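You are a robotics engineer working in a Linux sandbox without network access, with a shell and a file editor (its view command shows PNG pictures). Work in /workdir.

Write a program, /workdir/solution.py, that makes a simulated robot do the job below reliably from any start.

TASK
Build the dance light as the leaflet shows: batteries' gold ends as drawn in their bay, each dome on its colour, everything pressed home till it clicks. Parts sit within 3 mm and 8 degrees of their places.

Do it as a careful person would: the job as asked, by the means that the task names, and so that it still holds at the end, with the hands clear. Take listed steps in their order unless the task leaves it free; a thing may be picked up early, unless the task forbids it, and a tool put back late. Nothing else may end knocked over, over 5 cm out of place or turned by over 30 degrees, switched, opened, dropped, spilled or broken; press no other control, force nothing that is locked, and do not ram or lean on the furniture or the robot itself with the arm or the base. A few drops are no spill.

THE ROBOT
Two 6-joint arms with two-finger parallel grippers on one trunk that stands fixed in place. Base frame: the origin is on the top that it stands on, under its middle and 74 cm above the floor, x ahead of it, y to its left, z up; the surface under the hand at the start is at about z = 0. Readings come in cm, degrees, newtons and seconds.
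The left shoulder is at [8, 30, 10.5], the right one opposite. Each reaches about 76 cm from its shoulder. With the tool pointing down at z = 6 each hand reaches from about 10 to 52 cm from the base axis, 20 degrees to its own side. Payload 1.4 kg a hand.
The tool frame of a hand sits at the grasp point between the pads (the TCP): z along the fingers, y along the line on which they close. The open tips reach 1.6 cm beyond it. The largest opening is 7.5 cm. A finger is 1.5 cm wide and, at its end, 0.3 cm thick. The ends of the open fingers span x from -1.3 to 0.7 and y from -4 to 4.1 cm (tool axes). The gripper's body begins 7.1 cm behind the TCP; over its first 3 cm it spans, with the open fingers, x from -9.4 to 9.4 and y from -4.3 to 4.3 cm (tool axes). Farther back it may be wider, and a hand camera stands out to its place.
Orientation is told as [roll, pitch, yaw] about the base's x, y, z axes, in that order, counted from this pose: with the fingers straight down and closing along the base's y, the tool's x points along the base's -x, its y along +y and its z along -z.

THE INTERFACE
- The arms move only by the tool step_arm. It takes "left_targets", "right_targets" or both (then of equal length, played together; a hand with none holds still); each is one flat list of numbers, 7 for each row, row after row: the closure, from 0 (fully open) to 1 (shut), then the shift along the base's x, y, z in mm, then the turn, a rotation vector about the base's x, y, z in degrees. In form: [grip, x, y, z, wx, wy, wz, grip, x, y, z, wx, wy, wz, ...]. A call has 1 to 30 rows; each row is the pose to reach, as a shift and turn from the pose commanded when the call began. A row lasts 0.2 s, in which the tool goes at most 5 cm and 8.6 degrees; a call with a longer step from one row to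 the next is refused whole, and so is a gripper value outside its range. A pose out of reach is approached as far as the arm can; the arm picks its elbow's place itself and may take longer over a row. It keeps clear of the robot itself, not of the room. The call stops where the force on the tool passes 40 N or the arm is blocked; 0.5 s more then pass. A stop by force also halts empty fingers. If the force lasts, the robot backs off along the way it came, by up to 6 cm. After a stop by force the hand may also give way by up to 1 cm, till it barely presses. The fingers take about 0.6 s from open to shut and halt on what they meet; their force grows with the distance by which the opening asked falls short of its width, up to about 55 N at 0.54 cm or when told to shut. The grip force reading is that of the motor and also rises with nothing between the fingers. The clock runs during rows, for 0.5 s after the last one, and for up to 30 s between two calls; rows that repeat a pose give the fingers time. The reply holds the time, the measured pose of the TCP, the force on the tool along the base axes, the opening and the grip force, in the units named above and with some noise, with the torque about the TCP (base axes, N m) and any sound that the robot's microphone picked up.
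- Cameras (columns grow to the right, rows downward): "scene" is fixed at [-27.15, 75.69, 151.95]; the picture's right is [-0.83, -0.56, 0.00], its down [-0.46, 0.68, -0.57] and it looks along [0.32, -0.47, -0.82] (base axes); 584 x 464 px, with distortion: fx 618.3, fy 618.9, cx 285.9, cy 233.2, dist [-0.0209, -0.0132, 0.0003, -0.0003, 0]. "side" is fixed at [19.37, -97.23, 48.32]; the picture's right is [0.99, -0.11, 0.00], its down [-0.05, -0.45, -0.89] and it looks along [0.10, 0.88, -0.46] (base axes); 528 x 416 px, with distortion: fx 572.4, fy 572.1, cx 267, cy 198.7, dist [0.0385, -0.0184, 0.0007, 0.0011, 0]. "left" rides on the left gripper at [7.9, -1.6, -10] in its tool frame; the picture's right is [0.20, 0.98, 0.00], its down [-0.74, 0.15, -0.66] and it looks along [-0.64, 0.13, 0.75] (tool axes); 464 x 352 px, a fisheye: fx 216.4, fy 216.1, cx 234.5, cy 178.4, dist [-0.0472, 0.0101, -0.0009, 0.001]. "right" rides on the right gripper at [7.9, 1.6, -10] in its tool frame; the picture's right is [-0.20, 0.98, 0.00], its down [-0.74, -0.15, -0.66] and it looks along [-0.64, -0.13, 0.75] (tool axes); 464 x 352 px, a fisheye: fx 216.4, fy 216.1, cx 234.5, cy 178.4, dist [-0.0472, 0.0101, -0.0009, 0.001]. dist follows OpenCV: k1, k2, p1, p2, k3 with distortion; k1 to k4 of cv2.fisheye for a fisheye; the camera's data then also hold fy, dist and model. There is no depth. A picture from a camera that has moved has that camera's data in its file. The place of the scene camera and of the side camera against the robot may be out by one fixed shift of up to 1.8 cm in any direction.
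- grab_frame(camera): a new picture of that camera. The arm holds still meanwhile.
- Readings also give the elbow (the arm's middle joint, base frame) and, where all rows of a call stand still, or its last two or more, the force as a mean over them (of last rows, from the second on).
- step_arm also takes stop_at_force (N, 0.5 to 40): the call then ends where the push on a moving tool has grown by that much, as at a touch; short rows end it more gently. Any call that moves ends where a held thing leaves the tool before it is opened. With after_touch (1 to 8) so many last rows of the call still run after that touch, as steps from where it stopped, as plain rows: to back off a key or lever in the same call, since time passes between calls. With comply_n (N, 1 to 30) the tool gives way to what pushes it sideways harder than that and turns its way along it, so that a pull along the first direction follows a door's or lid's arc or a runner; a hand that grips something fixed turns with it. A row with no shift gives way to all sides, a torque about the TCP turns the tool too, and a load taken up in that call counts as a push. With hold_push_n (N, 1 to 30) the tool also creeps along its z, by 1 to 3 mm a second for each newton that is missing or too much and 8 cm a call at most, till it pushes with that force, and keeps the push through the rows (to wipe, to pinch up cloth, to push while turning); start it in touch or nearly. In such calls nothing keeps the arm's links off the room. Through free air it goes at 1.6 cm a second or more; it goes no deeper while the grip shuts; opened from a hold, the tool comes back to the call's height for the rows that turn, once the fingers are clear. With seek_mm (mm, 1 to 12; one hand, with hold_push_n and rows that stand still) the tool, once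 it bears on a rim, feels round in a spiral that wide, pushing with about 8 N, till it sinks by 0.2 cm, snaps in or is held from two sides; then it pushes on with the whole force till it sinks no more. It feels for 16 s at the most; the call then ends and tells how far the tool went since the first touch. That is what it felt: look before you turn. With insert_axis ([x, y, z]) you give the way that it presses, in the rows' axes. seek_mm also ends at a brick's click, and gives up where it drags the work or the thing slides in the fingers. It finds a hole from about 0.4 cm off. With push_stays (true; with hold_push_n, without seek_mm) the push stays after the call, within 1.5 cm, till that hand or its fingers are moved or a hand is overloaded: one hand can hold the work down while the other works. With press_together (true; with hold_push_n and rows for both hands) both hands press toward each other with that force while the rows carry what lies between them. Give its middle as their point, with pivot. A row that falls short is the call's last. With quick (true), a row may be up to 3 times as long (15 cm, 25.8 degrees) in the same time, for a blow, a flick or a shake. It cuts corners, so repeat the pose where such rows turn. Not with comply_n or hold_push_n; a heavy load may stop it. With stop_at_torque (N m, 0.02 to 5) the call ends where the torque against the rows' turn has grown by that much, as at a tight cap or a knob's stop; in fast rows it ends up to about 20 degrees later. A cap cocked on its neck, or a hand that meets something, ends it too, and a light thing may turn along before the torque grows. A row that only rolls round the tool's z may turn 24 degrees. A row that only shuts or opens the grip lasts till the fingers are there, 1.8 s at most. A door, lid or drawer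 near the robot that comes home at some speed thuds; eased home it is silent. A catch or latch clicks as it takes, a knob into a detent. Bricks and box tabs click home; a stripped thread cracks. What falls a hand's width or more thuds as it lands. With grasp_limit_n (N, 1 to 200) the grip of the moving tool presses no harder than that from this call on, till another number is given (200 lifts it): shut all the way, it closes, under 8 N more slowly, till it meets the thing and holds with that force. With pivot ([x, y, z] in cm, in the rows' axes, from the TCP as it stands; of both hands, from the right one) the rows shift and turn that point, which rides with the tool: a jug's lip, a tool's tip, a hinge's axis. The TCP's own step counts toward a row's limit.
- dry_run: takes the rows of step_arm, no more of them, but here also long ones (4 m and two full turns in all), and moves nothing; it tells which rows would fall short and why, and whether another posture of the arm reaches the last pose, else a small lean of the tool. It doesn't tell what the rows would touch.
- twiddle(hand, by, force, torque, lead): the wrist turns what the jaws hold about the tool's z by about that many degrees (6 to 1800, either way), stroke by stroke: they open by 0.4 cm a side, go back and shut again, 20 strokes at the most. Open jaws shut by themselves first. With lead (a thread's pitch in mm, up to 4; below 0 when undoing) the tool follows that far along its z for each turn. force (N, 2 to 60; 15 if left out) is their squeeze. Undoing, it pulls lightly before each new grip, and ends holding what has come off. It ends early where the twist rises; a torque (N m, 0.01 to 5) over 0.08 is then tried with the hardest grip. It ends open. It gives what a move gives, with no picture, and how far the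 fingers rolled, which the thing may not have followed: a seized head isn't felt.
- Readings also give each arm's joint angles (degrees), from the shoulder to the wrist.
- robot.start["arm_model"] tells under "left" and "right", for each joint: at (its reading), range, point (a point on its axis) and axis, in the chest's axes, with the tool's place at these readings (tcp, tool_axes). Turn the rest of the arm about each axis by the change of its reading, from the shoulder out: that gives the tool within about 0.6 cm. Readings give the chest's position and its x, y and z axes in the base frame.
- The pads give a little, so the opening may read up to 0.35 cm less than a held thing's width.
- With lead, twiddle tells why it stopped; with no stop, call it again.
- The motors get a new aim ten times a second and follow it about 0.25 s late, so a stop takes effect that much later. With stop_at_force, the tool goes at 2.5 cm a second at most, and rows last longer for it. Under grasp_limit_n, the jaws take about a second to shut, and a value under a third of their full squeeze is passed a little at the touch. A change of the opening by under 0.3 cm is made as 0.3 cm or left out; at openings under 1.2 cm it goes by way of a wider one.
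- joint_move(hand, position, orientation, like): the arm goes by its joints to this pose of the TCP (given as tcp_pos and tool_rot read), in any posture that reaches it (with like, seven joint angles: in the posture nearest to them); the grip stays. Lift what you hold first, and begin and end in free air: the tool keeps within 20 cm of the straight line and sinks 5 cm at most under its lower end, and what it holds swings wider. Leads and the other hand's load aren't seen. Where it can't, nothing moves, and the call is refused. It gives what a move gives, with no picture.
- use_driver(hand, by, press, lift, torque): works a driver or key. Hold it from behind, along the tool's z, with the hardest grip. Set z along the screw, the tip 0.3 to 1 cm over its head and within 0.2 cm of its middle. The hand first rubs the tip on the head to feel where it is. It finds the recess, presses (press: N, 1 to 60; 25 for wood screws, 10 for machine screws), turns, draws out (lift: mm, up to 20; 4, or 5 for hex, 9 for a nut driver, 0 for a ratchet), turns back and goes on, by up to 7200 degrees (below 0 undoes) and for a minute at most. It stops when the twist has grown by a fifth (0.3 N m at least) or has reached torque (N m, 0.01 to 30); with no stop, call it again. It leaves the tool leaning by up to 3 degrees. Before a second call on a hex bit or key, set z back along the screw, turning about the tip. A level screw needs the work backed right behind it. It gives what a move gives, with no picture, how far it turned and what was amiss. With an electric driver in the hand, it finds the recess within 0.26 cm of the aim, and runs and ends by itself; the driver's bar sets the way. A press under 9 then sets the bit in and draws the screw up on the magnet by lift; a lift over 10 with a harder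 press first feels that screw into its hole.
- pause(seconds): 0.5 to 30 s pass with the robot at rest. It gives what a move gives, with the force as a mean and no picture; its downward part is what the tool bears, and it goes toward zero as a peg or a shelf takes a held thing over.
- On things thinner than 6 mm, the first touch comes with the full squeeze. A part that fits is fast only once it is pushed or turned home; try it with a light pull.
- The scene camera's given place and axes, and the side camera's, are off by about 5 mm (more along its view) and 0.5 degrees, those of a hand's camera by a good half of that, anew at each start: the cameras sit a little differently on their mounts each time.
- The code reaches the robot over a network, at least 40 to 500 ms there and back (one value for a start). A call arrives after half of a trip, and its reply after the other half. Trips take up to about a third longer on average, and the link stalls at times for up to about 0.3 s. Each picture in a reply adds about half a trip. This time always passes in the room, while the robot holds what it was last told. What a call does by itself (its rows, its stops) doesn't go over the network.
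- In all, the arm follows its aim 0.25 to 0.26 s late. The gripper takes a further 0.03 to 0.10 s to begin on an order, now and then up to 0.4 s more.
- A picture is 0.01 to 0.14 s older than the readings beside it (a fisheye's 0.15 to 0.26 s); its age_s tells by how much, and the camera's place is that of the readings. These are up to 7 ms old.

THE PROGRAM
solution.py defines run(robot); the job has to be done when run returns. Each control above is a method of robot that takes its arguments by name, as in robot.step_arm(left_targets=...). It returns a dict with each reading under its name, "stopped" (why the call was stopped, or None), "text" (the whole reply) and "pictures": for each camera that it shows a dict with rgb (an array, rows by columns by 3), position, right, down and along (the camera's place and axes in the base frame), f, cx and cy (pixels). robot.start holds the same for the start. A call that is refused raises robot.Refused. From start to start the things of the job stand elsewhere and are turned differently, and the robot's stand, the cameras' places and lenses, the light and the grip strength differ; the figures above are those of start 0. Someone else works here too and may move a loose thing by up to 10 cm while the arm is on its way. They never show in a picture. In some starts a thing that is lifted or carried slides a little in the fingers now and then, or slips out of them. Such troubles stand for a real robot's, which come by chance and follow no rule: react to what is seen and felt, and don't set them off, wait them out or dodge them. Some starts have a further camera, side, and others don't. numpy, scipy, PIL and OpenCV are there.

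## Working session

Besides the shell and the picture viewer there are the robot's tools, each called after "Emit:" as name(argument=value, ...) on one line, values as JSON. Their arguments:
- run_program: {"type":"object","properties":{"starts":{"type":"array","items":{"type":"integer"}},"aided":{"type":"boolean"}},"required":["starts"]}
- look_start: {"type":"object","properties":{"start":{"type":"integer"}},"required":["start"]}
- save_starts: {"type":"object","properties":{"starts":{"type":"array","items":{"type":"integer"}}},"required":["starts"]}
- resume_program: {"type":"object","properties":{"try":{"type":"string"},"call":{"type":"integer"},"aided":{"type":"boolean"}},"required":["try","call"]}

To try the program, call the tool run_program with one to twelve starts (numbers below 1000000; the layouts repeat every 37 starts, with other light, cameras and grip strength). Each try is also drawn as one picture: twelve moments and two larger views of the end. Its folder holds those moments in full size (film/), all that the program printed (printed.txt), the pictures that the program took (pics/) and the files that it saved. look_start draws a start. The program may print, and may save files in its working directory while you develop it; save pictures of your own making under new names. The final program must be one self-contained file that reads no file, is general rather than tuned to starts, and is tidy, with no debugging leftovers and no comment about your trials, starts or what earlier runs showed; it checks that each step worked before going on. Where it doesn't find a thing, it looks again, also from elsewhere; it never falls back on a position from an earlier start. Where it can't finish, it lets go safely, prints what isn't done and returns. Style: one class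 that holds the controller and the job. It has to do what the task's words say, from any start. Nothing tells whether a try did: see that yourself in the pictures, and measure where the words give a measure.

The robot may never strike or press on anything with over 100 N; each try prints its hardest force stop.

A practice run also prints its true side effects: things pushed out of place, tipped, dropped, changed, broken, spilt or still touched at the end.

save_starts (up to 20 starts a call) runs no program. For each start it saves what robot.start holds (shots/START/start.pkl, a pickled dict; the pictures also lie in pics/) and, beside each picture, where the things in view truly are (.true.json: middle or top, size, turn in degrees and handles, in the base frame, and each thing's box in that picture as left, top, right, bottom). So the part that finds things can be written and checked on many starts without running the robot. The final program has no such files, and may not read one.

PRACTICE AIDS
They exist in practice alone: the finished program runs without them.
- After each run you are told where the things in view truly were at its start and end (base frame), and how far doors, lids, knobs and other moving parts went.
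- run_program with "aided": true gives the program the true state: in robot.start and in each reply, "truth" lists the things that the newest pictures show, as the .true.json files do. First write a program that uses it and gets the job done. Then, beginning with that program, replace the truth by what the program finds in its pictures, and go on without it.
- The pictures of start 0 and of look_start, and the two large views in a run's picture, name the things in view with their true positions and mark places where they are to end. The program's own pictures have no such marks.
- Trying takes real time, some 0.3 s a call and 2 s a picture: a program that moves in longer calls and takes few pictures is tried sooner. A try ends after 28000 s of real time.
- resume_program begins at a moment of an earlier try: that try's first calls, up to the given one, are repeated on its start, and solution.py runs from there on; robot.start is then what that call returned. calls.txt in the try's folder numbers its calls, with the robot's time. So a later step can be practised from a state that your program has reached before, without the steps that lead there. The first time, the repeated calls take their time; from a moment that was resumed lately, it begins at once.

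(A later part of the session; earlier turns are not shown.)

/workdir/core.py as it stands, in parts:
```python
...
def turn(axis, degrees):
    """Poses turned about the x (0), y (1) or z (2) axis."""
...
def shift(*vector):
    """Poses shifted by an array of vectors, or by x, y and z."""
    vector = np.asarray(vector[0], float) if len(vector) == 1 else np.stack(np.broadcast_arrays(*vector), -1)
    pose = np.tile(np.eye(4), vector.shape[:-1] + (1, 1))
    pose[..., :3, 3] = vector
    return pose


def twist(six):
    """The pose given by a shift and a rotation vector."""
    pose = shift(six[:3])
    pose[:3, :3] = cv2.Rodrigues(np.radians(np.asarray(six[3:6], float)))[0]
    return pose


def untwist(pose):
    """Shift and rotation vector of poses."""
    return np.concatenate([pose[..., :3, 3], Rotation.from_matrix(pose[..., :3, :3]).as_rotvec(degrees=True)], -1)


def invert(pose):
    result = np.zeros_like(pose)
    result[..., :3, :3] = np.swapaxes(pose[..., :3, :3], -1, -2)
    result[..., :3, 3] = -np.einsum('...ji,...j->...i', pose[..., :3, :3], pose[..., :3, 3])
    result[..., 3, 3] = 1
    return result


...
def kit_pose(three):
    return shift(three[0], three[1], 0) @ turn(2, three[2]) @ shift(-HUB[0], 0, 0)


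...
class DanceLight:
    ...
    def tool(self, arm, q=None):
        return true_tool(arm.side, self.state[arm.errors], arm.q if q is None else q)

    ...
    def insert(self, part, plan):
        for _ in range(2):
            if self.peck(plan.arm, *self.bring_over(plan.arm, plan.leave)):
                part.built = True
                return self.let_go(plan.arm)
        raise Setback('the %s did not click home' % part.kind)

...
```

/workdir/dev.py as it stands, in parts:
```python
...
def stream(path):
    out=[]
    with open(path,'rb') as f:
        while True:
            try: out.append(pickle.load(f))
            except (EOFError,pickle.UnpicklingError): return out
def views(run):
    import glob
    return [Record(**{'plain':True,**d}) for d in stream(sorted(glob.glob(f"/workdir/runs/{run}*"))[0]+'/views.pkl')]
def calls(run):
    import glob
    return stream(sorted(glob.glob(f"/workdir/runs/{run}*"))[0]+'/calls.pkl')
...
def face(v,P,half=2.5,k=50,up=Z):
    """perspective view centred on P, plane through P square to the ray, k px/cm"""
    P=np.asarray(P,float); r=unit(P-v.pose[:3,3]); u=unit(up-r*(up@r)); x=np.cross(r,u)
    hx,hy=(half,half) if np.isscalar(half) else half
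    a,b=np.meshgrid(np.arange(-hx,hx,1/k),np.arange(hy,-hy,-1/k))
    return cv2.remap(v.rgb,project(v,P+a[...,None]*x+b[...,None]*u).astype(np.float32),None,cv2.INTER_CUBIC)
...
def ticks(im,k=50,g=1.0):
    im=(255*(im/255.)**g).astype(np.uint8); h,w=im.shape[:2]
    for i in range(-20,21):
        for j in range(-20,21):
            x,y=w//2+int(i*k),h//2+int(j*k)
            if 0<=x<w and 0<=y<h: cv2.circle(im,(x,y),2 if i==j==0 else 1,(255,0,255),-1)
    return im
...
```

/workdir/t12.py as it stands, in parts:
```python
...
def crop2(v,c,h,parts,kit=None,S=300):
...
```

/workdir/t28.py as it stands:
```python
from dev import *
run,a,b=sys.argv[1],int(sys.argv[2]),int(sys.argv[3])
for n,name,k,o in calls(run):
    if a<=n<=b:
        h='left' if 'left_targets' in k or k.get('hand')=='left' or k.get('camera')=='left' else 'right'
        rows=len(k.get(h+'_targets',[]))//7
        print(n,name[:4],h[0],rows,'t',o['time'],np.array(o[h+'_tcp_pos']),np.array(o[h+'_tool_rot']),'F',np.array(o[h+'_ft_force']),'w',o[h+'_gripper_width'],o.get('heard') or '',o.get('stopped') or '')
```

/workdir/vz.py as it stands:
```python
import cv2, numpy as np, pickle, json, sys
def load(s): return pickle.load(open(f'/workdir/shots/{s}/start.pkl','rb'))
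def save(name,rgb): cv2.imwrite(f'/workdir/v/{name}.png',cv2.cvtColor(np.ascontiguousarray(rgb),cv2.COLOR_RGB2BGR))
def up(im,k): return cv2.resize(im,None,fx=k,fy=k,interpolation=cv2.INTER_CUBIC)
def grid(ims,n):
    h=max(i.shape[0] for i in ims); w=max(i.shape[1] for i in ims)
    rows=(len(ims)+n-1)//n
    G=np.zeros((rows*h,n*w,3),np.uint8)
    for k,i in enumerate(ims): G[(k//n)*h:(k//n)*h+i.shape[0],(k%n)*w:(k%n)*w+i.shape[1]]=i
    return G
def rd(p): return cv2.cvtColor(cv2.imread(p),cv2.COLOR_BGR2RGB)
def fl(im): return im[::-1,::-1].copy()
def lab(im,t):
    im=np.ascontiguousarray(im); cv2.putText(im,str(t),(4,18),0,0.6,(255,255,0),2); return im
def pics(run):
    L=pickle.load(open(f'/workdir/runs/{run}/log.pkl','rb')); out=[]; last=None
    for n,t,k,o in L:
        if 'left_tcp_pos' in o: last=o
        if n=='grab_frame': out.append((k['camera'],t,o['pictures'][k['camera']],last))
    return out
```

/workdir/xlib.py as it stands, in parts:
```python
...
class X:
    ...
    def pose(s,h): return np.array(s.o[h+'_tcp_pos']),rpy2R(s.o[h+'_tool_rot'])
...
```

```bash
cd /workdir
cp solution.py sol_dev.py; cat > solution.py <<'EOF'
import sys
sys.path.insert(0,'/workdir')
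from dev import *
def run(robot):
    C=calls('021')
    for n,name,k,o in C[236:250]:
        r=getattr(robot,name)(**k)
        T=robot.grab_frame(camera='right')['truth']
        b=[t for t in T if 'base' in t['name']][0]; K=shift(*b['centre'][:2],0)@turn(2,b['yaw'])
        t=min([t for t in T if 'bulb' in t['name']],key=lambda t:-t['centre'][2])
        print(n,r['right_tcp_pos'],r['right_ft_force'],r.get('heard'),{a:t[a] for a in t if a not in('name','box','size')},b['centre'],b['yaw'])
EOF
```

```text
(no output)
```

Emit:
resume_program(try="021_start0", call=236, aided=true)

```text
start 0: the program ran to its end; ended at 533 s after 28 calls; force stops 0; side effects: none; picture: runs/022_start0/film.png
truly, at the start (base frame, cm): dance light base middle [34.9, -7.5, 2.6], turned -81.0 degrees; battery middle [25.5, 18.2, 2.1], turned -90.0 degrees; battery middle [25.5, 12.6, 2.1], turned -90.0 degrees; battery cover middle [28.0, 26.0, 1.7], turned -90.0 degrees; led bulb middle [43.5, 31.8, 0.7], turned 43.0 degrees; led bulb middle [33.0, 6.8, 0.7], turned 37.0 degrees; led bulb middle [43.1, 24.3, 1.5], turned -114.0 degrees; led bulb middle [46.8, 12.7, 1.5], turned 122.0 degrees; led bulb middle [51.3, 30.4, 0.7], turned 56.0 degrees; led bulb middle [32.0, 14.0, 1.5], turned 119.0 degrees; red dome middle [45.2, -50.8, 1.4], turned -161.0 degrees; orange dome middle [15.4, -27.4, 1.4], turned -179.0 degrees; yellow dome middle [29.5, -41.7, 2.2], turned 66.0 degrees; green dome middle [17.0, -32.8, 1.4], turned 65.0 degrees; blue dome middle [30.5, -27.8, 2.5], turned -90.0 degrees; purple dome middle [24.0, -24.6, 2.2], turned -129.0 degrees
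truly, at the end (base frame, cm): dance light base middle [30.6, -9.2, 2.6], turned -83.0 degrees; battery middle [32.2, -0.8, 2.1], turned -83.0 degrees; battery middle [27.1, -1.5, 2.1], turned -84.0 degrees; battery cover middle [29.6, -1.2, 4.5], turned -83.0 degrees; led bulb middle [43.5, 31.8, 0.7], turned 43.0 degrees; led bulb middle [33.0, 6.8, 0.7], turned 37.0 degrees; led bulb middle [43.1, 24.3, 1.5], turned -114.0 degrees; led bulb middle [46.8, 12.7, 1.5], turned 122.0 degrees; led bulb middle [51.3, 30.4, 0.7], turned 56.0 degrees; led bulb middle [26.8, -15.1, 5.5], turned 142.0 degrees; red dome middle [45.2, -50.8, 1.4], turned -161.0 degrees; orange dome middle [15.4, -27.4, 1.4], turned -179.0 degrees; yellow dome middle [29.5, -41.7, 2.2], turned 66.0 degrees; green dome middle [17.0, -32.8, 1.4], turned 65.0 degrees; blue dome middle [30.5, -27.8, 2.5], turned -90.0 degrees; purple dome middle [24.0, -24.6, 2.2], turned -129.0 degrees
237 [27.4, -15.3, 6.92] [-0.1, 0.5, 4.5] None {'centre': [26.7, -15.1, 5.5], 'yaw': 141.0, 'tilt': 1, 'foot_top_z': [4.2, 6.7]} [30.6, -9.2, 2.6] -83.0
238 [27.16, -15.34, 6.63] [-0.1, 0.5, 19.3] None {'centre': [26.7, -15.1, 5.4], 'yaw': 142.0, 'tilt': 1, 'foot_top_z': [4.1, 6.7]} [30.6, -9.2, 2.6] -83.0
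239 [27.05, -15.4, 6.56] [-0.7, 1.4, 26.5] None {'centre': [26.7, -15.1, 5.4], 'yaw': 142.0, 'tilt': 1, 'foot_top_z': [4.1, 6.6]} [30.6, -9.2, 2.6] -83.0
240 [27.38, -15.37, 6.73] [0.3, -1.7, 5.6] None {'centre': [26.7, -15.1, 5.4], 'yaw': 142.0, 'tilt': 1, 'foot_top_z': [4.1, 6.7]} [30.6, -9.2, 2.6] -83.0
241 [27.54, -15.37, 6.96] [-0.8, -1.1, -0.3] None {'centre': [26.7, -15.1, 5.5], 'yaw': 142.0, 'tilt': 1, 'foot_top_z': [4.2, 6.8]} [30.6, -9.2, 2.6] -83.0
242 [27.51, -15.39, 7.76] [-0.6, 2.1, -0.4] None {'centre': [26.6, -15.1, 6.3], 'yaw': 141.0, 'tilt': 1, 'foot_top_z': [5.0, 7.5]} [30.6, -9.2, 2.6] -83.0
243 [27.48, -15.27, 7.87] [0.1, 0.3, -1.7] None {'centre': [26.7, -15.1, 6.3], 'yaw': 141.0, 'tilt': 1, 'foot_top_z': [5.0, 7.6]} [30.6, -9.2, 2.6] -83.0
244 [27.48, -15.33, 6.94] [-0.6, 1.5, 4.6] None {'centre': [26.7, -15.1, 5.5], 'yaw': 141.0, 'tilt': 1, 'foot_top_z': [4.2, 6.7]} [30.6, -9.2, 2.6] -83.0
245 [27.23, -15.37, 6.59] [-1.1, 3.2, 21.0] None {'centre': [26.7, -15.1, 5.4], 'yaw': 142.0, 'tilt': 1, 'foot_top_z': [4.1, 6.6]} [30.6, -9.2, 2.6] -83.0
246 [27.1, -15.4, 6.58] [-0.1, 1.5, 27.2] None {'centre': [26.7, -15.1, 5.4], 'yaw': 142.0, 'tilt': 1, 'foot_top_z': [4.1, 6.6]} [30.6, -9.2, 2.6] -83.0
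247 [27.39, -15.38, 6.72] [0.1, 0.7, 6.1] None {'centre': [26.7, -15.1, 5.4], 'yaw': 142.0, 'tilt': 1, 'foot_top_z': [4.1, 6.7]} [30.6, -9.2, 2.6] -83.0
248 [27.59, -15.39, 7.0] [0.0, -0.2, -1.0] None {'centre': [26.8, -15.1, 5.5], 'yaw': 142.0, 'tilt': 1, 'foot_top_z': [4.2, 6.8]} [30.6, -9.2, 2.6] -83.0
249 [27.6, -15.39, 7.0] [0.5, 0.6, 0.2] None {'centre': [26.8, -15.1, 5.5], 'yaw': 142.0, 'tilt': 0, 'foot_top_z': [4.2, 6.7]} [30.6, -9.2, 2.6] -83.0
250 [27.58, -15.48, 7.81] [-0.9, 1.0, -1.4] None {'centre': [26.8, -15.1, 5.5], 'yaw': 142.0, 'tilt': 0, 'foot_top_z': [4.2, 6.7]} [30.6, -9.2, 2.6] -83.0
```

```bash
cd /workdir && ls runs/022_start0/pics | head -30 && python3 - <<'EOF'
import cv2,glob,numpy as np
F=sorted(glob.glob('runs/022_start0/pics/*right.png'))
ims=[cv2.imread(f) for f in F]
print(len(ims))
sel=[ims[i] for i in (-14,-12,-9,-1)]
out=[cv2.resize(cv2.flip(im,-1)[110:220,170:300],None,fx=5,fy=5,interpolation=cv2.INTER_CUBIC) for im in sel]
out=np.vstack([np.hstack(out[:2]),np.hstack(out[2:])]); out=(255*(out/255.)**0.7).astype(np.uint8)
cv2.imwrite('v/a.png',out)
EOF
```

```text
278_right.json
278_right.png
280_right.json
280_right.png
282_right.json
282_right.png
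285_right.json
285_right.png
287_right.json
287_right.png
289_right.json
289_right.png
291_right.json
291_right.png
293_right.json
293_right.png
295_right.json
295_right.png
297_right.json
297_right.png
299_right.json
299_right.png
301_right.json
301_right.png
303_right.json
303_right.png
306_right.json
306_right.png
14
```

View /workdir/v/a.png

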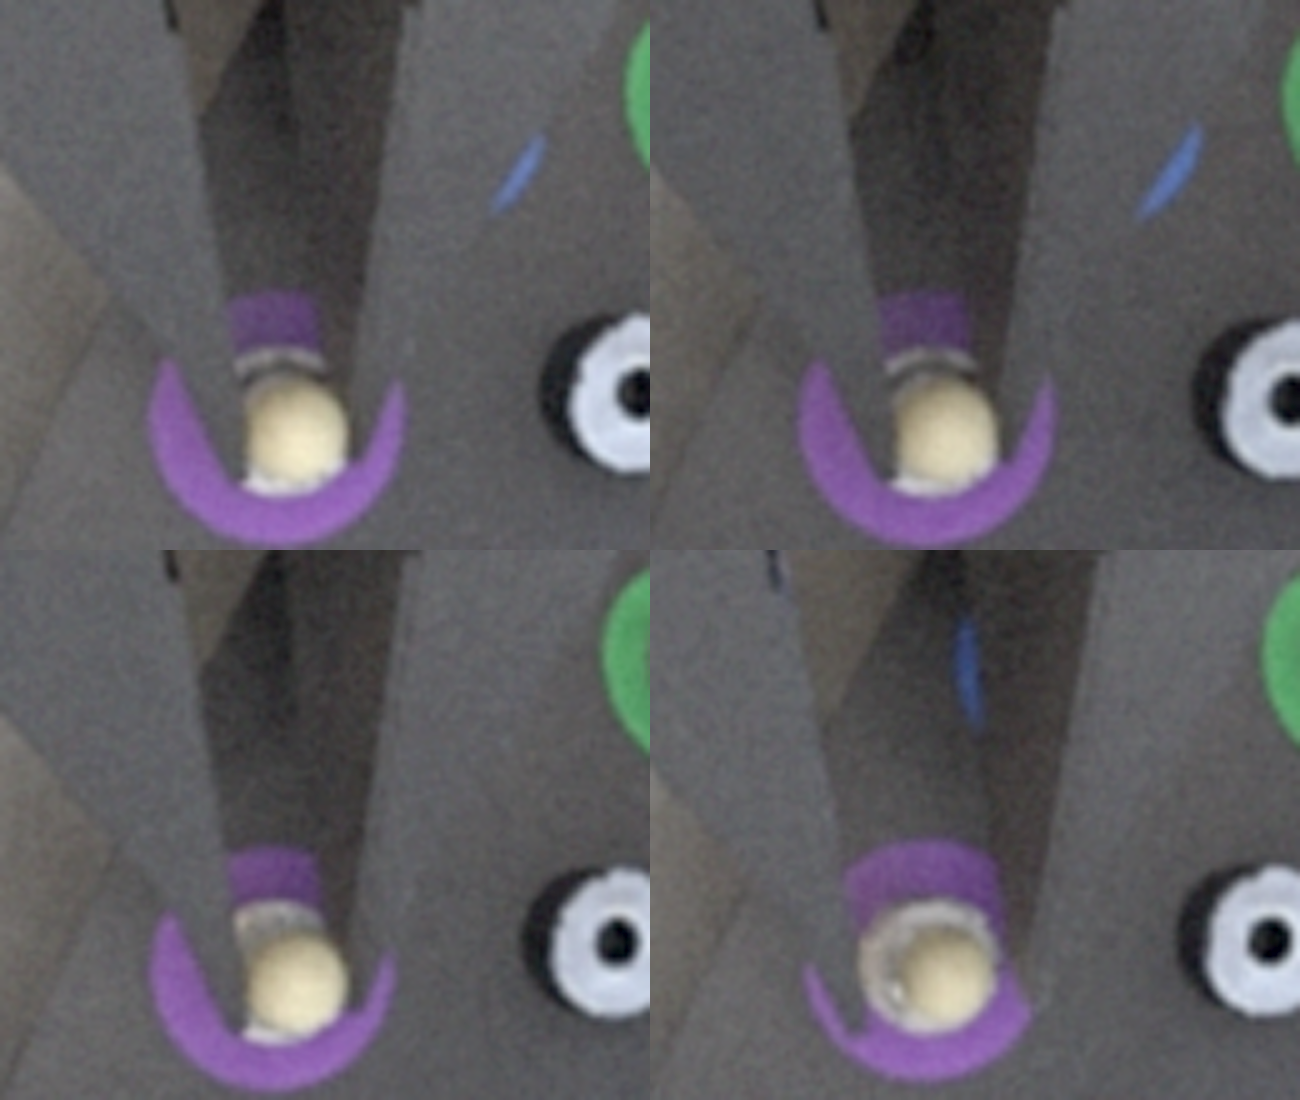

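```bash
cd /workdir && cat > solution.py <<'EOF'
import sys
sys.path.insert(0,'/workdir')
from dev import *
def run(robot):
    C=calls('021')
    def go(tag,**k):
        r=robot.step_arm(**k)
        T=robot.grab_frame(camera='right')['truth']
        t=min([t for t in T if 'bulb' in t['name']],key=lambda t:-t['centre'][2])
        print(tag,r['right_tcp_pos'],r['right_ft_force'],r['right_gripper_width'],r.get('heard'),t['centre'],t['tilt'],t['foot_top_z'])
    go(237,**C[236][2])
    go('open',right_targets=[.72,0,0,0,0,0,0]*2)
    go('up',right_targets=[.72,0,0,5,0,0,0,.72,0,0,10,0,0,0,.72,0,0,15,0,0,0,.72,0,0,20,0,0,0,.72,0,0,25,0,0,0])
    go('down',right_targets=[.72,0,0,-5,0,0,0,.72,0,0,-10,0,0,0,.72,0,0,-15,0,0,0])
    go('shut',right_targets=[1,0,0,0,0,0,0]*2)
    go('down',right_targets=[1,0,0,-4,0,0,0,1,0,0,-8,0,0,0])
    R=np.array(C[237][2]['right_targets']).reshape(-1,7); prev=np.eye(4)
    for r in R:
        T=twist(r[1:]); d=untwist(T@invert(prev))[3:]
        go('press',right_targets=[1,*(r[1:4]-prev[:3,3]),*d]); prev=T
EOF
```

```text
(no output)
```

Emit:
resume_program(try="021_start0", call=236, aided=true)

```text
start 0: the program ran to its end; ended at 510 s after 24 calls; force stops 0; side effects: lamp bulb5 is still touched; picture: runs/023_start0/film.png
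truly, at the start (base frame, cm): dance light base middle [34.9, -7.5, 2.6], turned -81.0 degrees; battery middle [25.5, 18.2, 2.1], turned -90.0 degrees; battery middle [25.5, 12.6, 2.1], turned -90.0 degrees; battery cover middle [28.0, 26.0, 1.7], turned -90.0 degrees; led bulb middle [43.5, 31.8, 0.7], turned 43.0 degrees; led bulb middle [33.0, 6.8, 0.7], turned 37.0 degrees; led bulb middle [43.1, 24.3, 1.5], turned -114.0 degrees; led bulb middle [46.8, 12.7, 1.5], turned 122.0 degrees; led bulb middle [51.3, 30.4, 0.7], turned 56.0 degrees; led bulb middle [32.0, 14.0, 1.5], turned 119.0 degrees; red dome middle [45.2, -50.8, 1.4], turned -161.0 degrees; orange dome middle [15.4, -27.4, 1.4], turned -179.0 degrees; yellow dome middle [29.5, -41.7, 2.2], turned 66.0 degrees; green dome middle [17.0, -32.8, 1.4], turned 65.0 degrees; blue dome middle [30.5, -27.8, 2.5], turned -90.0 degrees; purple dome middle [24.0, -24.6, 2.2], turned -129.0 degrees
truly, at the end (base frame, cm): dance light base middle [30.6, -9.2, 2.6], turned -83.0 degrees; battery cover middle [29.6, -1.2, 4.5], turned -83.0 degrees; led bulb middle [43.5, 31.8, 0.7], turned 43.0 degrees; led bulb middle [33.0, 6.8, 0.7], turned 37.0 degrees; led bulb middle [43.1, 24.3, 1.5], turned -114.0 degrees; led bulb middle [46.8, 12.7, 1.5], turned 122.0 degrees; led bulb middle [51.3, 30.4, 0.7], turned 56.0 degrees; led bulb middle [26.7, -15.1, 5.3], turned 143.0 degrees; red dome middle [45.2, -50.8, 1.4], turned -161.0 degrees; orange dome middle [15.4, -27.4, 1.4], turned -179.0 degrees; yellow dome middle [29.5, -41.7, 2.2], turned 66.0 degrees; green dome middle [17.0, -32.8, 1.4], turned 65.0 degrees; blue dome middle [30.5, -27.8, 2.5], turned -90.0 degrees; purple dome middle [24.0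, -24.6, 2.2], turned -129.0 degrees; speed wheel middle [35.7, -44.1, 1.7], turned 89.0 degrees; ball spindle middle [38.0, -34.0, 4.7], turned -90.0 degrees
237 [27.44, -15.33, 6.92] [-0.2, 0.4, 4.4] 1.26 None [26.7, -15.1, 5.5] 1 [4.2, 6.7]
open [27.34, -15.13, 6.53] [-0.5, 0.0, 1.2] 2.06 None [26.7, -15.1, 5.5] 0 [4.2, 6.7]
up [27.28, -15.41, 8.02] [-0.7, -0.2, -1.6] 2.06 None [26.7, -15.1, 5.5] 0 [4.2, 6.7]
down [27.27, -15.2, 7.33] [0.3, 0.9, 0.7] 2.06 None [26.7, -15.1, 5.5] 0 [4.2, 6.7]
shut [27.34, -15.21, 7.31] [-0.3, 0.2, 2.0] 1.26 None [26.7, -15.1, 5.5] 1 [4.2, 6.8]
down [27.34, -15.2, 7.28] [-1.5, 2.2, 5.7] 1.26 None [26.7, -15.1, 5.5] 1 [4.2, 6.7]
press [27.28, -15.16, 7.18] [-1.8, 1.1, 7.7] 1.26 None [26.7, -15.1, 5.4] 1 [4.2, 6.7]
press [27.2, -15.14, 7.09] [-1.4, 2.9, 10.4] 1.26 None [26.7, -15.1, 5.4] 1 [4.1, 6.7]
press [27.16, -15.16, 7.06] [-2.4, 2.2, 13.4] 1.26 None [26.7, -15.1, 5.4] 1 [4.1, 6.7]
press [27.1, -15.12, 6.95] [-1.8, 2.6, 14.8] 1.26 snap [26.7, -15.1, 5.3] 1 [4.1, 6.6]
press [27.05, -15.13, 6.93] [-1.7, 2.0, 16.4] 1.26 None [26.7, -15.1, 5.3] 1 [4.1, 6.6]
press [27.01, -15.18, 6.9] [-1.4, 0.9, 19.5] 1.26 None [26.7, -15.1, 5.3] 1 [4.1, 6.6]
```

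```bash
cd /workdir && cp sol_dev.py solution.py
cat t12.py; python3 - <<'EOF'
from dev import *
V=views('021')
for v in V[-14:]: print(v.n,v.call,v.arm,v.held and v.held['kind'],v.pose[:3,3])
EOF
```

```text
from dev import *
import vz,sys
def crop2(v,c,h,parts,kit=None,S=300):
    u=project(v,c); k=216/norm(v.pose[:3,3]-c); z=S/2/(h*k)
    im=cv2.warpAffine(v.rgb,np.array([[z,0,S/2-z*u[0]],[0,z,S/2-z*u[1]]]),(S,S),flags=cv2.INTER_CUBIC)
    im=(255*(im/255.)**.75).astype(np.uint8)
    def dots(px,col):
        for p in px:
            a=(p-u)*z+S/2
            if abs(a).max()<1e3: cv2.circle(im,tuple(int(x*16) for x in a),10,col,-1,cv2.LINE_AA,4)
    for kind,pose in parts: dots(outline(v,kind,pose).pixels,(255,0,255))
    if kit is not None:
        for s in SOCKETS:
            for r,hh,n in ((1.9,0,30),(1.08,.6,20),(.4,.6,10)): dots(project(v,apply(kit,s+circle(r,hh,n))),(0,255,255))
    return im
def heldcrops(run,kind,h=3,S=300):
    ims=[]
    for v in views(run):
        if v.held and v.held['kind']==kind:
            P=v.tool@v.held['grasp']
            ims.append(vz.lab(vz.fl(crop2(v,apply(v.tool,[0,0,1.3]),h,[(kind,P)],kit_pose(v.state[34:]),S)),f'{v.call} {v.tag[5:]}'))
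        elif v.tag=='left '+kind: ims.append(vz.lab(vz.fl(crop2(v,apply(v.tool,[0,0,1.3])-3*Z,h,[],kit_pose(v.state[34:]),S)),f'{v.call} {v.tag}'))
    return ims
if __name__=='__main__':
    vz.save('a',vz.grid(heldcrops(sys.argv[1],sys.argv[2],float(sys.argv[3])),5))
219 1340 right spindle [ 35.51 -16.41  23.04]
220 1352 right None [ 43.12 -28.38  27.33]
221 1354 right None [ 33.47 -39.29  21.48]
222 1356 right None [ 30.89 -21.43  21.4 ]
223 1358 right None [ 33.63 -30.21  24.68]
224 1361 right None [ 43.53 -28.18  26.62]
225 1368 right ball [ 33.76 -15.35  36.88]
226 1370 right ball [ 27.85 -17.14  33.68]
227 1372 right ball [ 33.52 -15.39  36.97]
228 1374 right ball [ 33.24 -12.93  35.64]
229 1446 right ball [ 33.47 -15.52  37.02]
230 1448 right ball [ 26.04 -14.35  33.85]
231 1450 right ball [ 33.41 -15.57  37.  ]
232 1452 right ball [ 33.15 -13.2   35.7 ]
```

```bash
cd /workdir && python3 - <<'EOF'
from t12 import *
V=views('021')
ims=[]
for v in V[220:225]:
    P=shift(45.3,-28.41,5.31)
    ims.append(vz.lab(vz.fl(crop2(v,P[:3,3],7,[('ball',P)],None,420)),str(v.call)))
for v in [V[i] for i in (227,228,230,232)]:
    P=v.tool@v.held['grasp']
    ims.append(vz.lab(vz.fl(crop2(v,P[:3,3],8,[('ball',P)],kit_pose(v.state[34:]),420)),str(v.call)))
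vz.save('a',vz.grid(ims,3))
EOF
```

```text
(no output)
```

View /workdir/v/a.png

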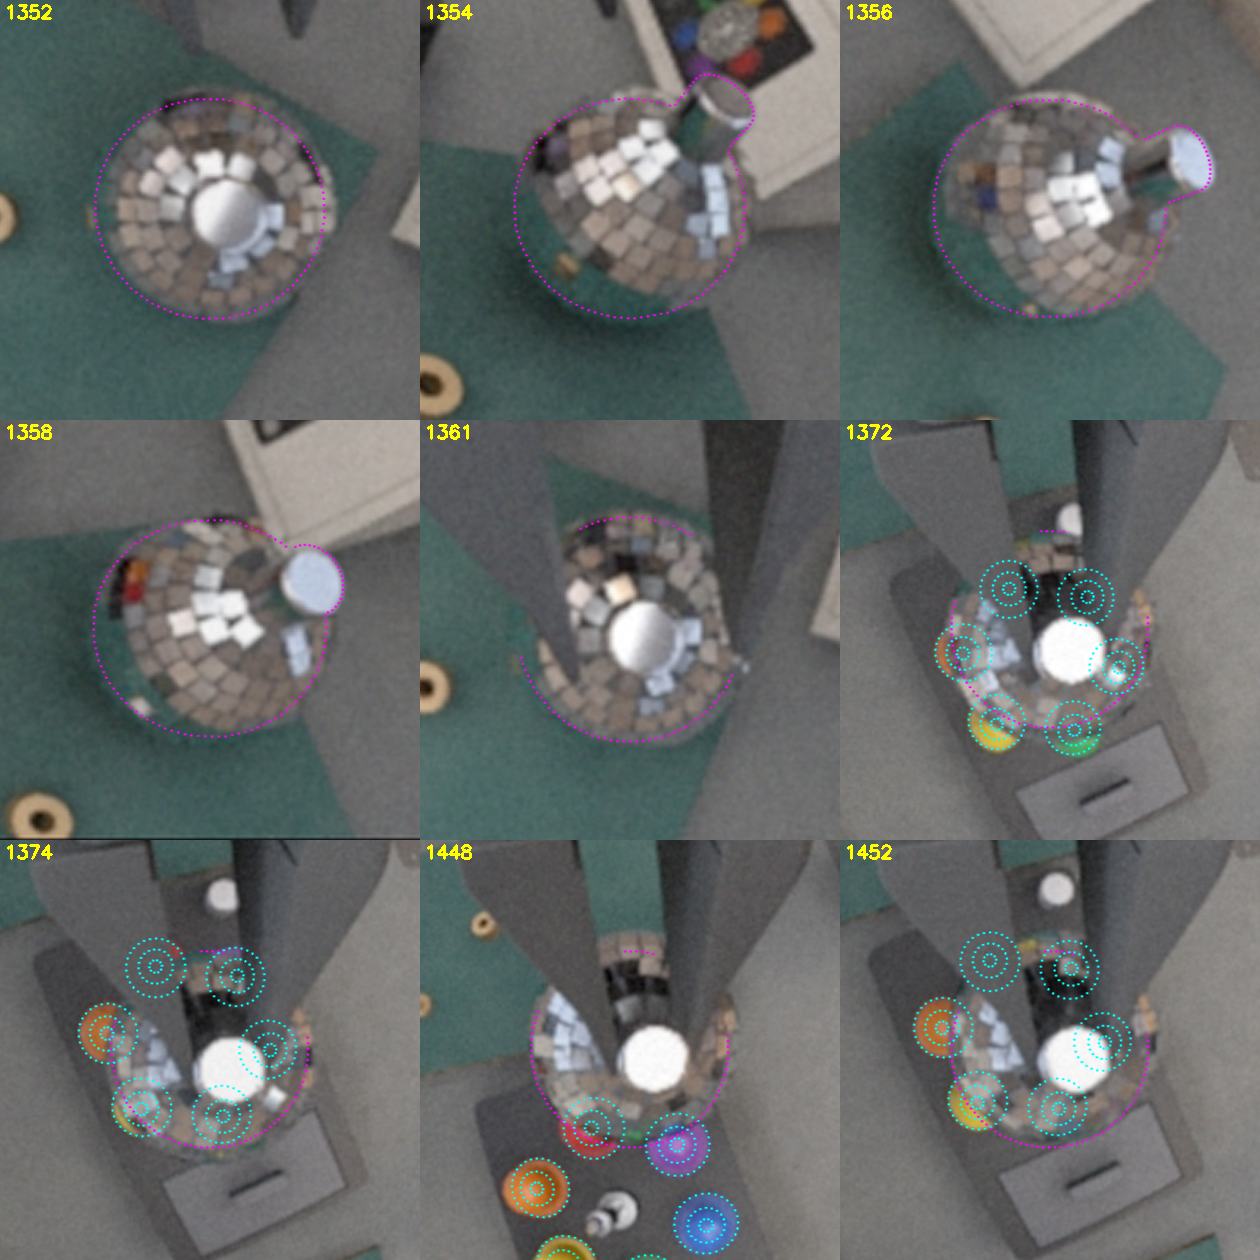

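```bash
cd /workdir && python3 - <<'EOF'
from t12 import *
V=views('021')
ims=[]
for v in V[220:224]:
    ims.append(vz.lab(ticks(face(v,[45.3,-28.41,5.8],6,52),52,.75),str(v.call)))
vz.save('a',vz.grid(ims,2))
for v in V[220:224]: print(v.pose[:3,3]-[45.3,-28.41,5.8])
EOF
```

```text
[-2.18  0.03 21.53]
[-11.83 -10.88  15.68]
[-14.41   6.98  15.6 ]
[-11.67  -1.8   18.88]
```

View /workdir/v/a.png

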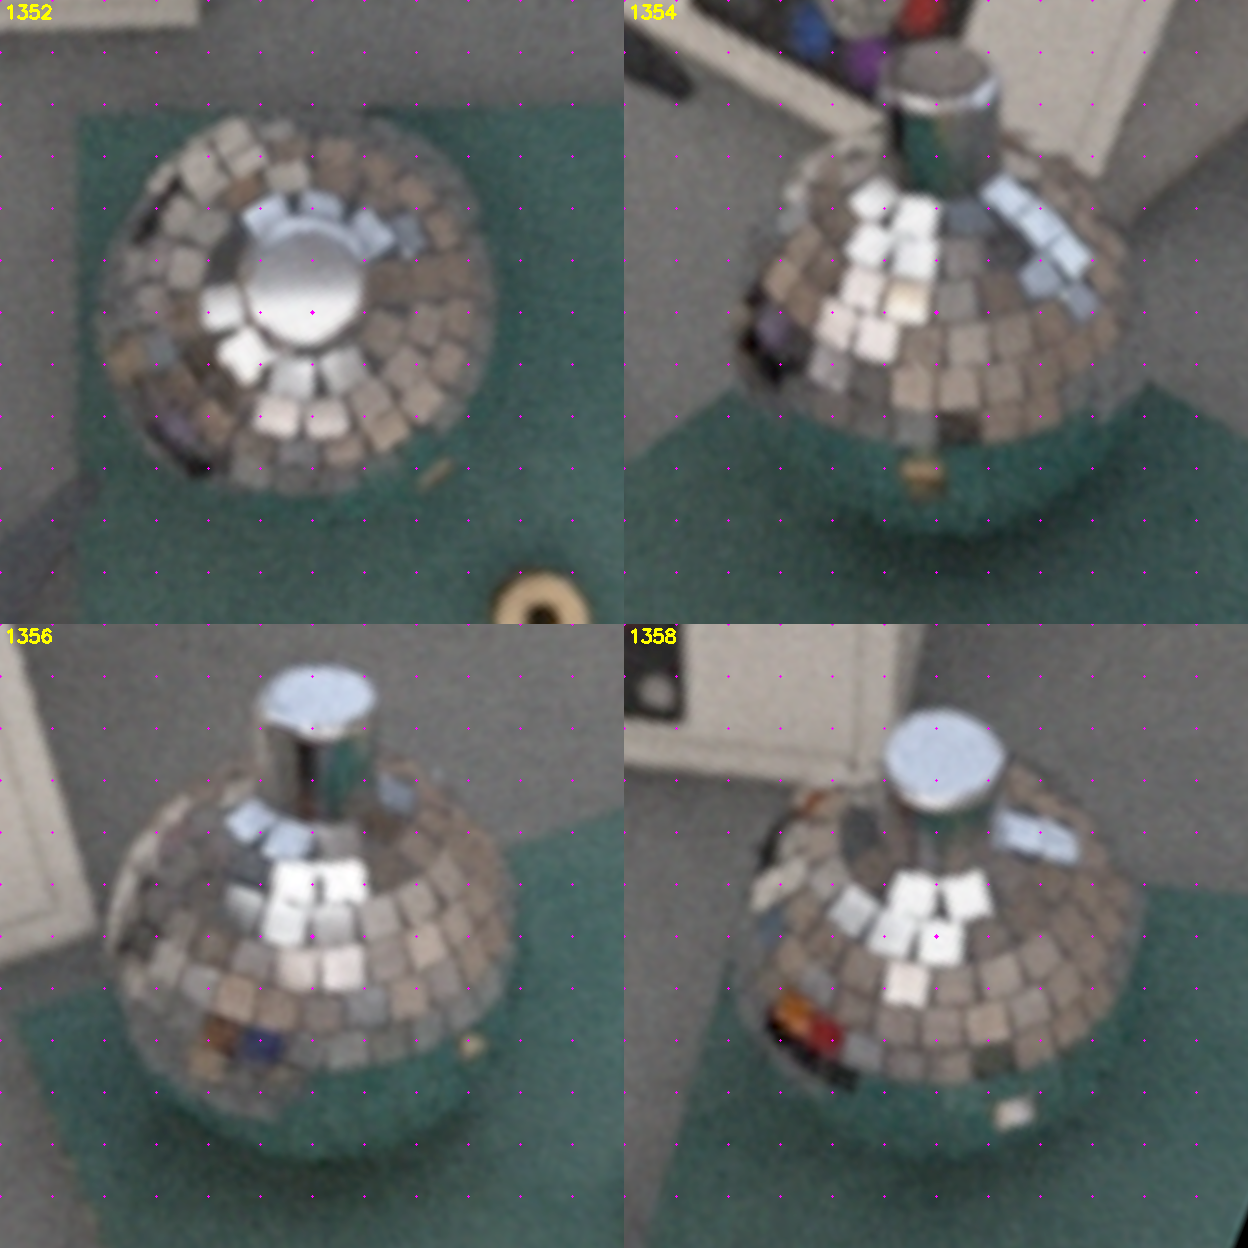

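```bash
cd /workdir && python3 - <<'EOF'
from dev import *
import glob
for r in sorted(glob.glob('runs/011_start*'))+sorted(glob.glob('runs/01[3-9]*')):
    seen={}
    try: V=stream(r+'/views.pkl')
    except Exception: continue
    for v in V:
        for t in v['truth'] or []:
            if 'ball' in t['name'] or 'wheel' in t['name']: seen[t['name']]={a:t[a] for a in t if a not in('box','name')}
    print(r,seen)
EOF
```

```text
runs/011_start0 {}
runs/011_start10 {}
runs/011_start19 {}
runs/011_start26 {}
runs/011_start27 {}
runs/011_start30 {}
runs/011_start32 {}
runs/011_start34 {}
runs/011_start35 {}
runs/011_start5 {}
runs/011_start7 {}
runs/011_start8 {}
runs/013_start0 {'speed wheel': {'centre': [35.7, -44.1, 1.7], 'size': [2.1, 2.1, 1.7], 'yaw': 89.0, 'tilt': 0, 'foot_top_z': [0.8, 2.5]}}
runs/014_start0 {}
runs/015_start0 {}
runs/016_start0 {'speed wheel': {'centre': [35.7, -44.1, 1.7], 'size': [2.1, 2.1, 1.7], 'yaw': 89.0, 'tilt': 0, 'foot_top_z': [0.8, 2.5]}}
runs/017_start0 {}
runs/018_start0 {}
runs/019_start0 {'speed wheel': {'centre': [35.7, -44.1, 1.7], 'size': [2.1, 2.1, 1.7], 'yaw': 89.0, 'tilt': 0, 'foot_top_z': [0.8, 2.5]}}
```

```bash
cd /workdir && python3 - <<'EOF'
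from dev import *
for r in ('011_start0','019_start0'):
  C=calls(r)
  for n,name,k,o in C:
    if name=='grab_frame' and n%5==0: print(r,n,k,[t['name'][:8] for t in o.get('truth',[])])
EOF
```

```text
011_start0 10 {'camera': 'left'} ['dance li', 'battery', 'battery', 'battery ', 'led bulb', 'led bulb', 'led bulb', 'led bulb', 'led bulb', 'led bulb', 'red dome', 'orange d', 'yellow d', 'green do', 'blue dom', 'purple d']
011_start0 30 {'camera': 'right'} ['dance li', 'battery', 'battery', 'battery ', 'led bulb', 'led bulb', 'led bulb', 'led bulb', 'led bulb', 'led bulb', 'red dome', 'orange d', 'yellow d', 'green do', 'blue dom', 'purple d']
011_start0 35 {'camera': 'right'} ['dance li', 'battery', 'battery', 'battery ', 'led bulb', 'led bulb', 'led bulb', 'led bulb', 'led bulb', 'led bulb', 'red dome', 'orange d', 'yellow d', 'green do', 'blue dom', 'purple d']
011_start0 45 {'camera': 'left'} ['dance li', 'battery', 'battery', 'battery ', 'led bulb', 'led bulb', 'led bulb', 'led bulb', 'led bulb', 'led bulb', 'red dome', 'orange d', 'yellow d', 'green do', 'blue dom', 'purple d']
011_start0 55 {'camera': 'left'} ['dance li', 'battery', 'battery', 'battery ', 'led bulb', 'led bulb', 'led bulb', 'led bulb', 'led bulb', 'led bulb', 'red dome', 'orange d', 'yellow d', 'green do', 'blue dom', 'purple d']
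011_start0 60 {'camera': 'right'} ['dance li', 'battery', 'battery', 'battery ', 'led bulb', 'led bulb', 'led bulb', 'led bulb', 'led bulb', 'led bulb', 'red dome', 'orange d', 'yellow d', 'green do', 'blue dom', 'purple d']
019_start0 20 {'camera': 'right'} ['dance li', 'battery', 'battery', 'battery ', 'led bulb', 'led bulb', 'led bulb', 'led bulb', 'led bulb', 'led bulb', 'red dome', 'orange d', 'yellow d', 'green do', 'blue dom', 'purple d']
019_start0 70 {'camera': 'left'} ['dance li', 'battery', 'battery', 'battery ', 'led bulb', 'led bulb', 'led bulb', 'led bulb', 'led bulb', 'led bulb', 'red dome', 'orange d', 'yellow d', 'green do', 'blue dom', 'purple d']
019_start0 85 {'camera': 'left'} ['dance li', 'battery', 'battery', 'battery ', 'led bulb', 'led bulb', 'led bulb', 'led bulb', 'led bulb', 'red dome', 'orange d', 'yellow d', 'green do', 'blue dom', 'purple d', 'speed wh']
019_start0 130 {'camera': 'right'} ['dance li', 'battery', 'battery', 'battery ', 'led bulb', 'led bulb', 'led bulb', 'led bulb', 'led bulb', 'led bulb', 'red dome', 'orange d', 'yellow d', 'green do', 'blue dom', 'purple d']
019_start0 135 {'camera': 'right'} ['dance li', 'battery', 'battery', 'battery ', 'led bulb', 'led bulb', 'led bulb', 'led bulb', 'led bulb', 'led bulb', 'red dome', 'orange d', 'yellow d', 'green do', 'blue dom', 'purple d']
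019_start0 145 {'camera': 'right'} ['dance li', 'battery', 'battery', 'battery ', 'led bulb', 'led bulb', 'led bulb', 'led bulb', 'led bulb', 'led bulb', 'red dome', 'orange d', 'yellow d', 'green do', 'blue dom', 'purple d']
019_start0 165 {'camera': 'right'} ['dance li', 'battery', 'battery', 'battery ', 'led bulb', 'led bulb', 'led bulb', 'led bulb', 'led bulb', 'led bulb', 'red dome', 'orange d', 'yellow d', 'green do', 'blue dom', 'purple d']
019_start0 170 {'camera': 'right'} ['dance li', 'battery', 'battery', 'battery ', 'led bulb', 'led bulb', 'led bulb', 'led bulb', 'led bulb', 'led bulb', 'red dome', 'orange d', 'yellow d', 'green do', 'blue dom', 'purple d']
019_start0 180 {'camera': 'right'} ['dance li', 'battery', 'battery', 'battery ', 'led bulb', 'led bulb', 'led bulb', 'led bulb', 'led bulb', 'led bulb', 'red dome', 'orange d', 'yellow d', 'green do', 'blue dom', 'purple d']
```

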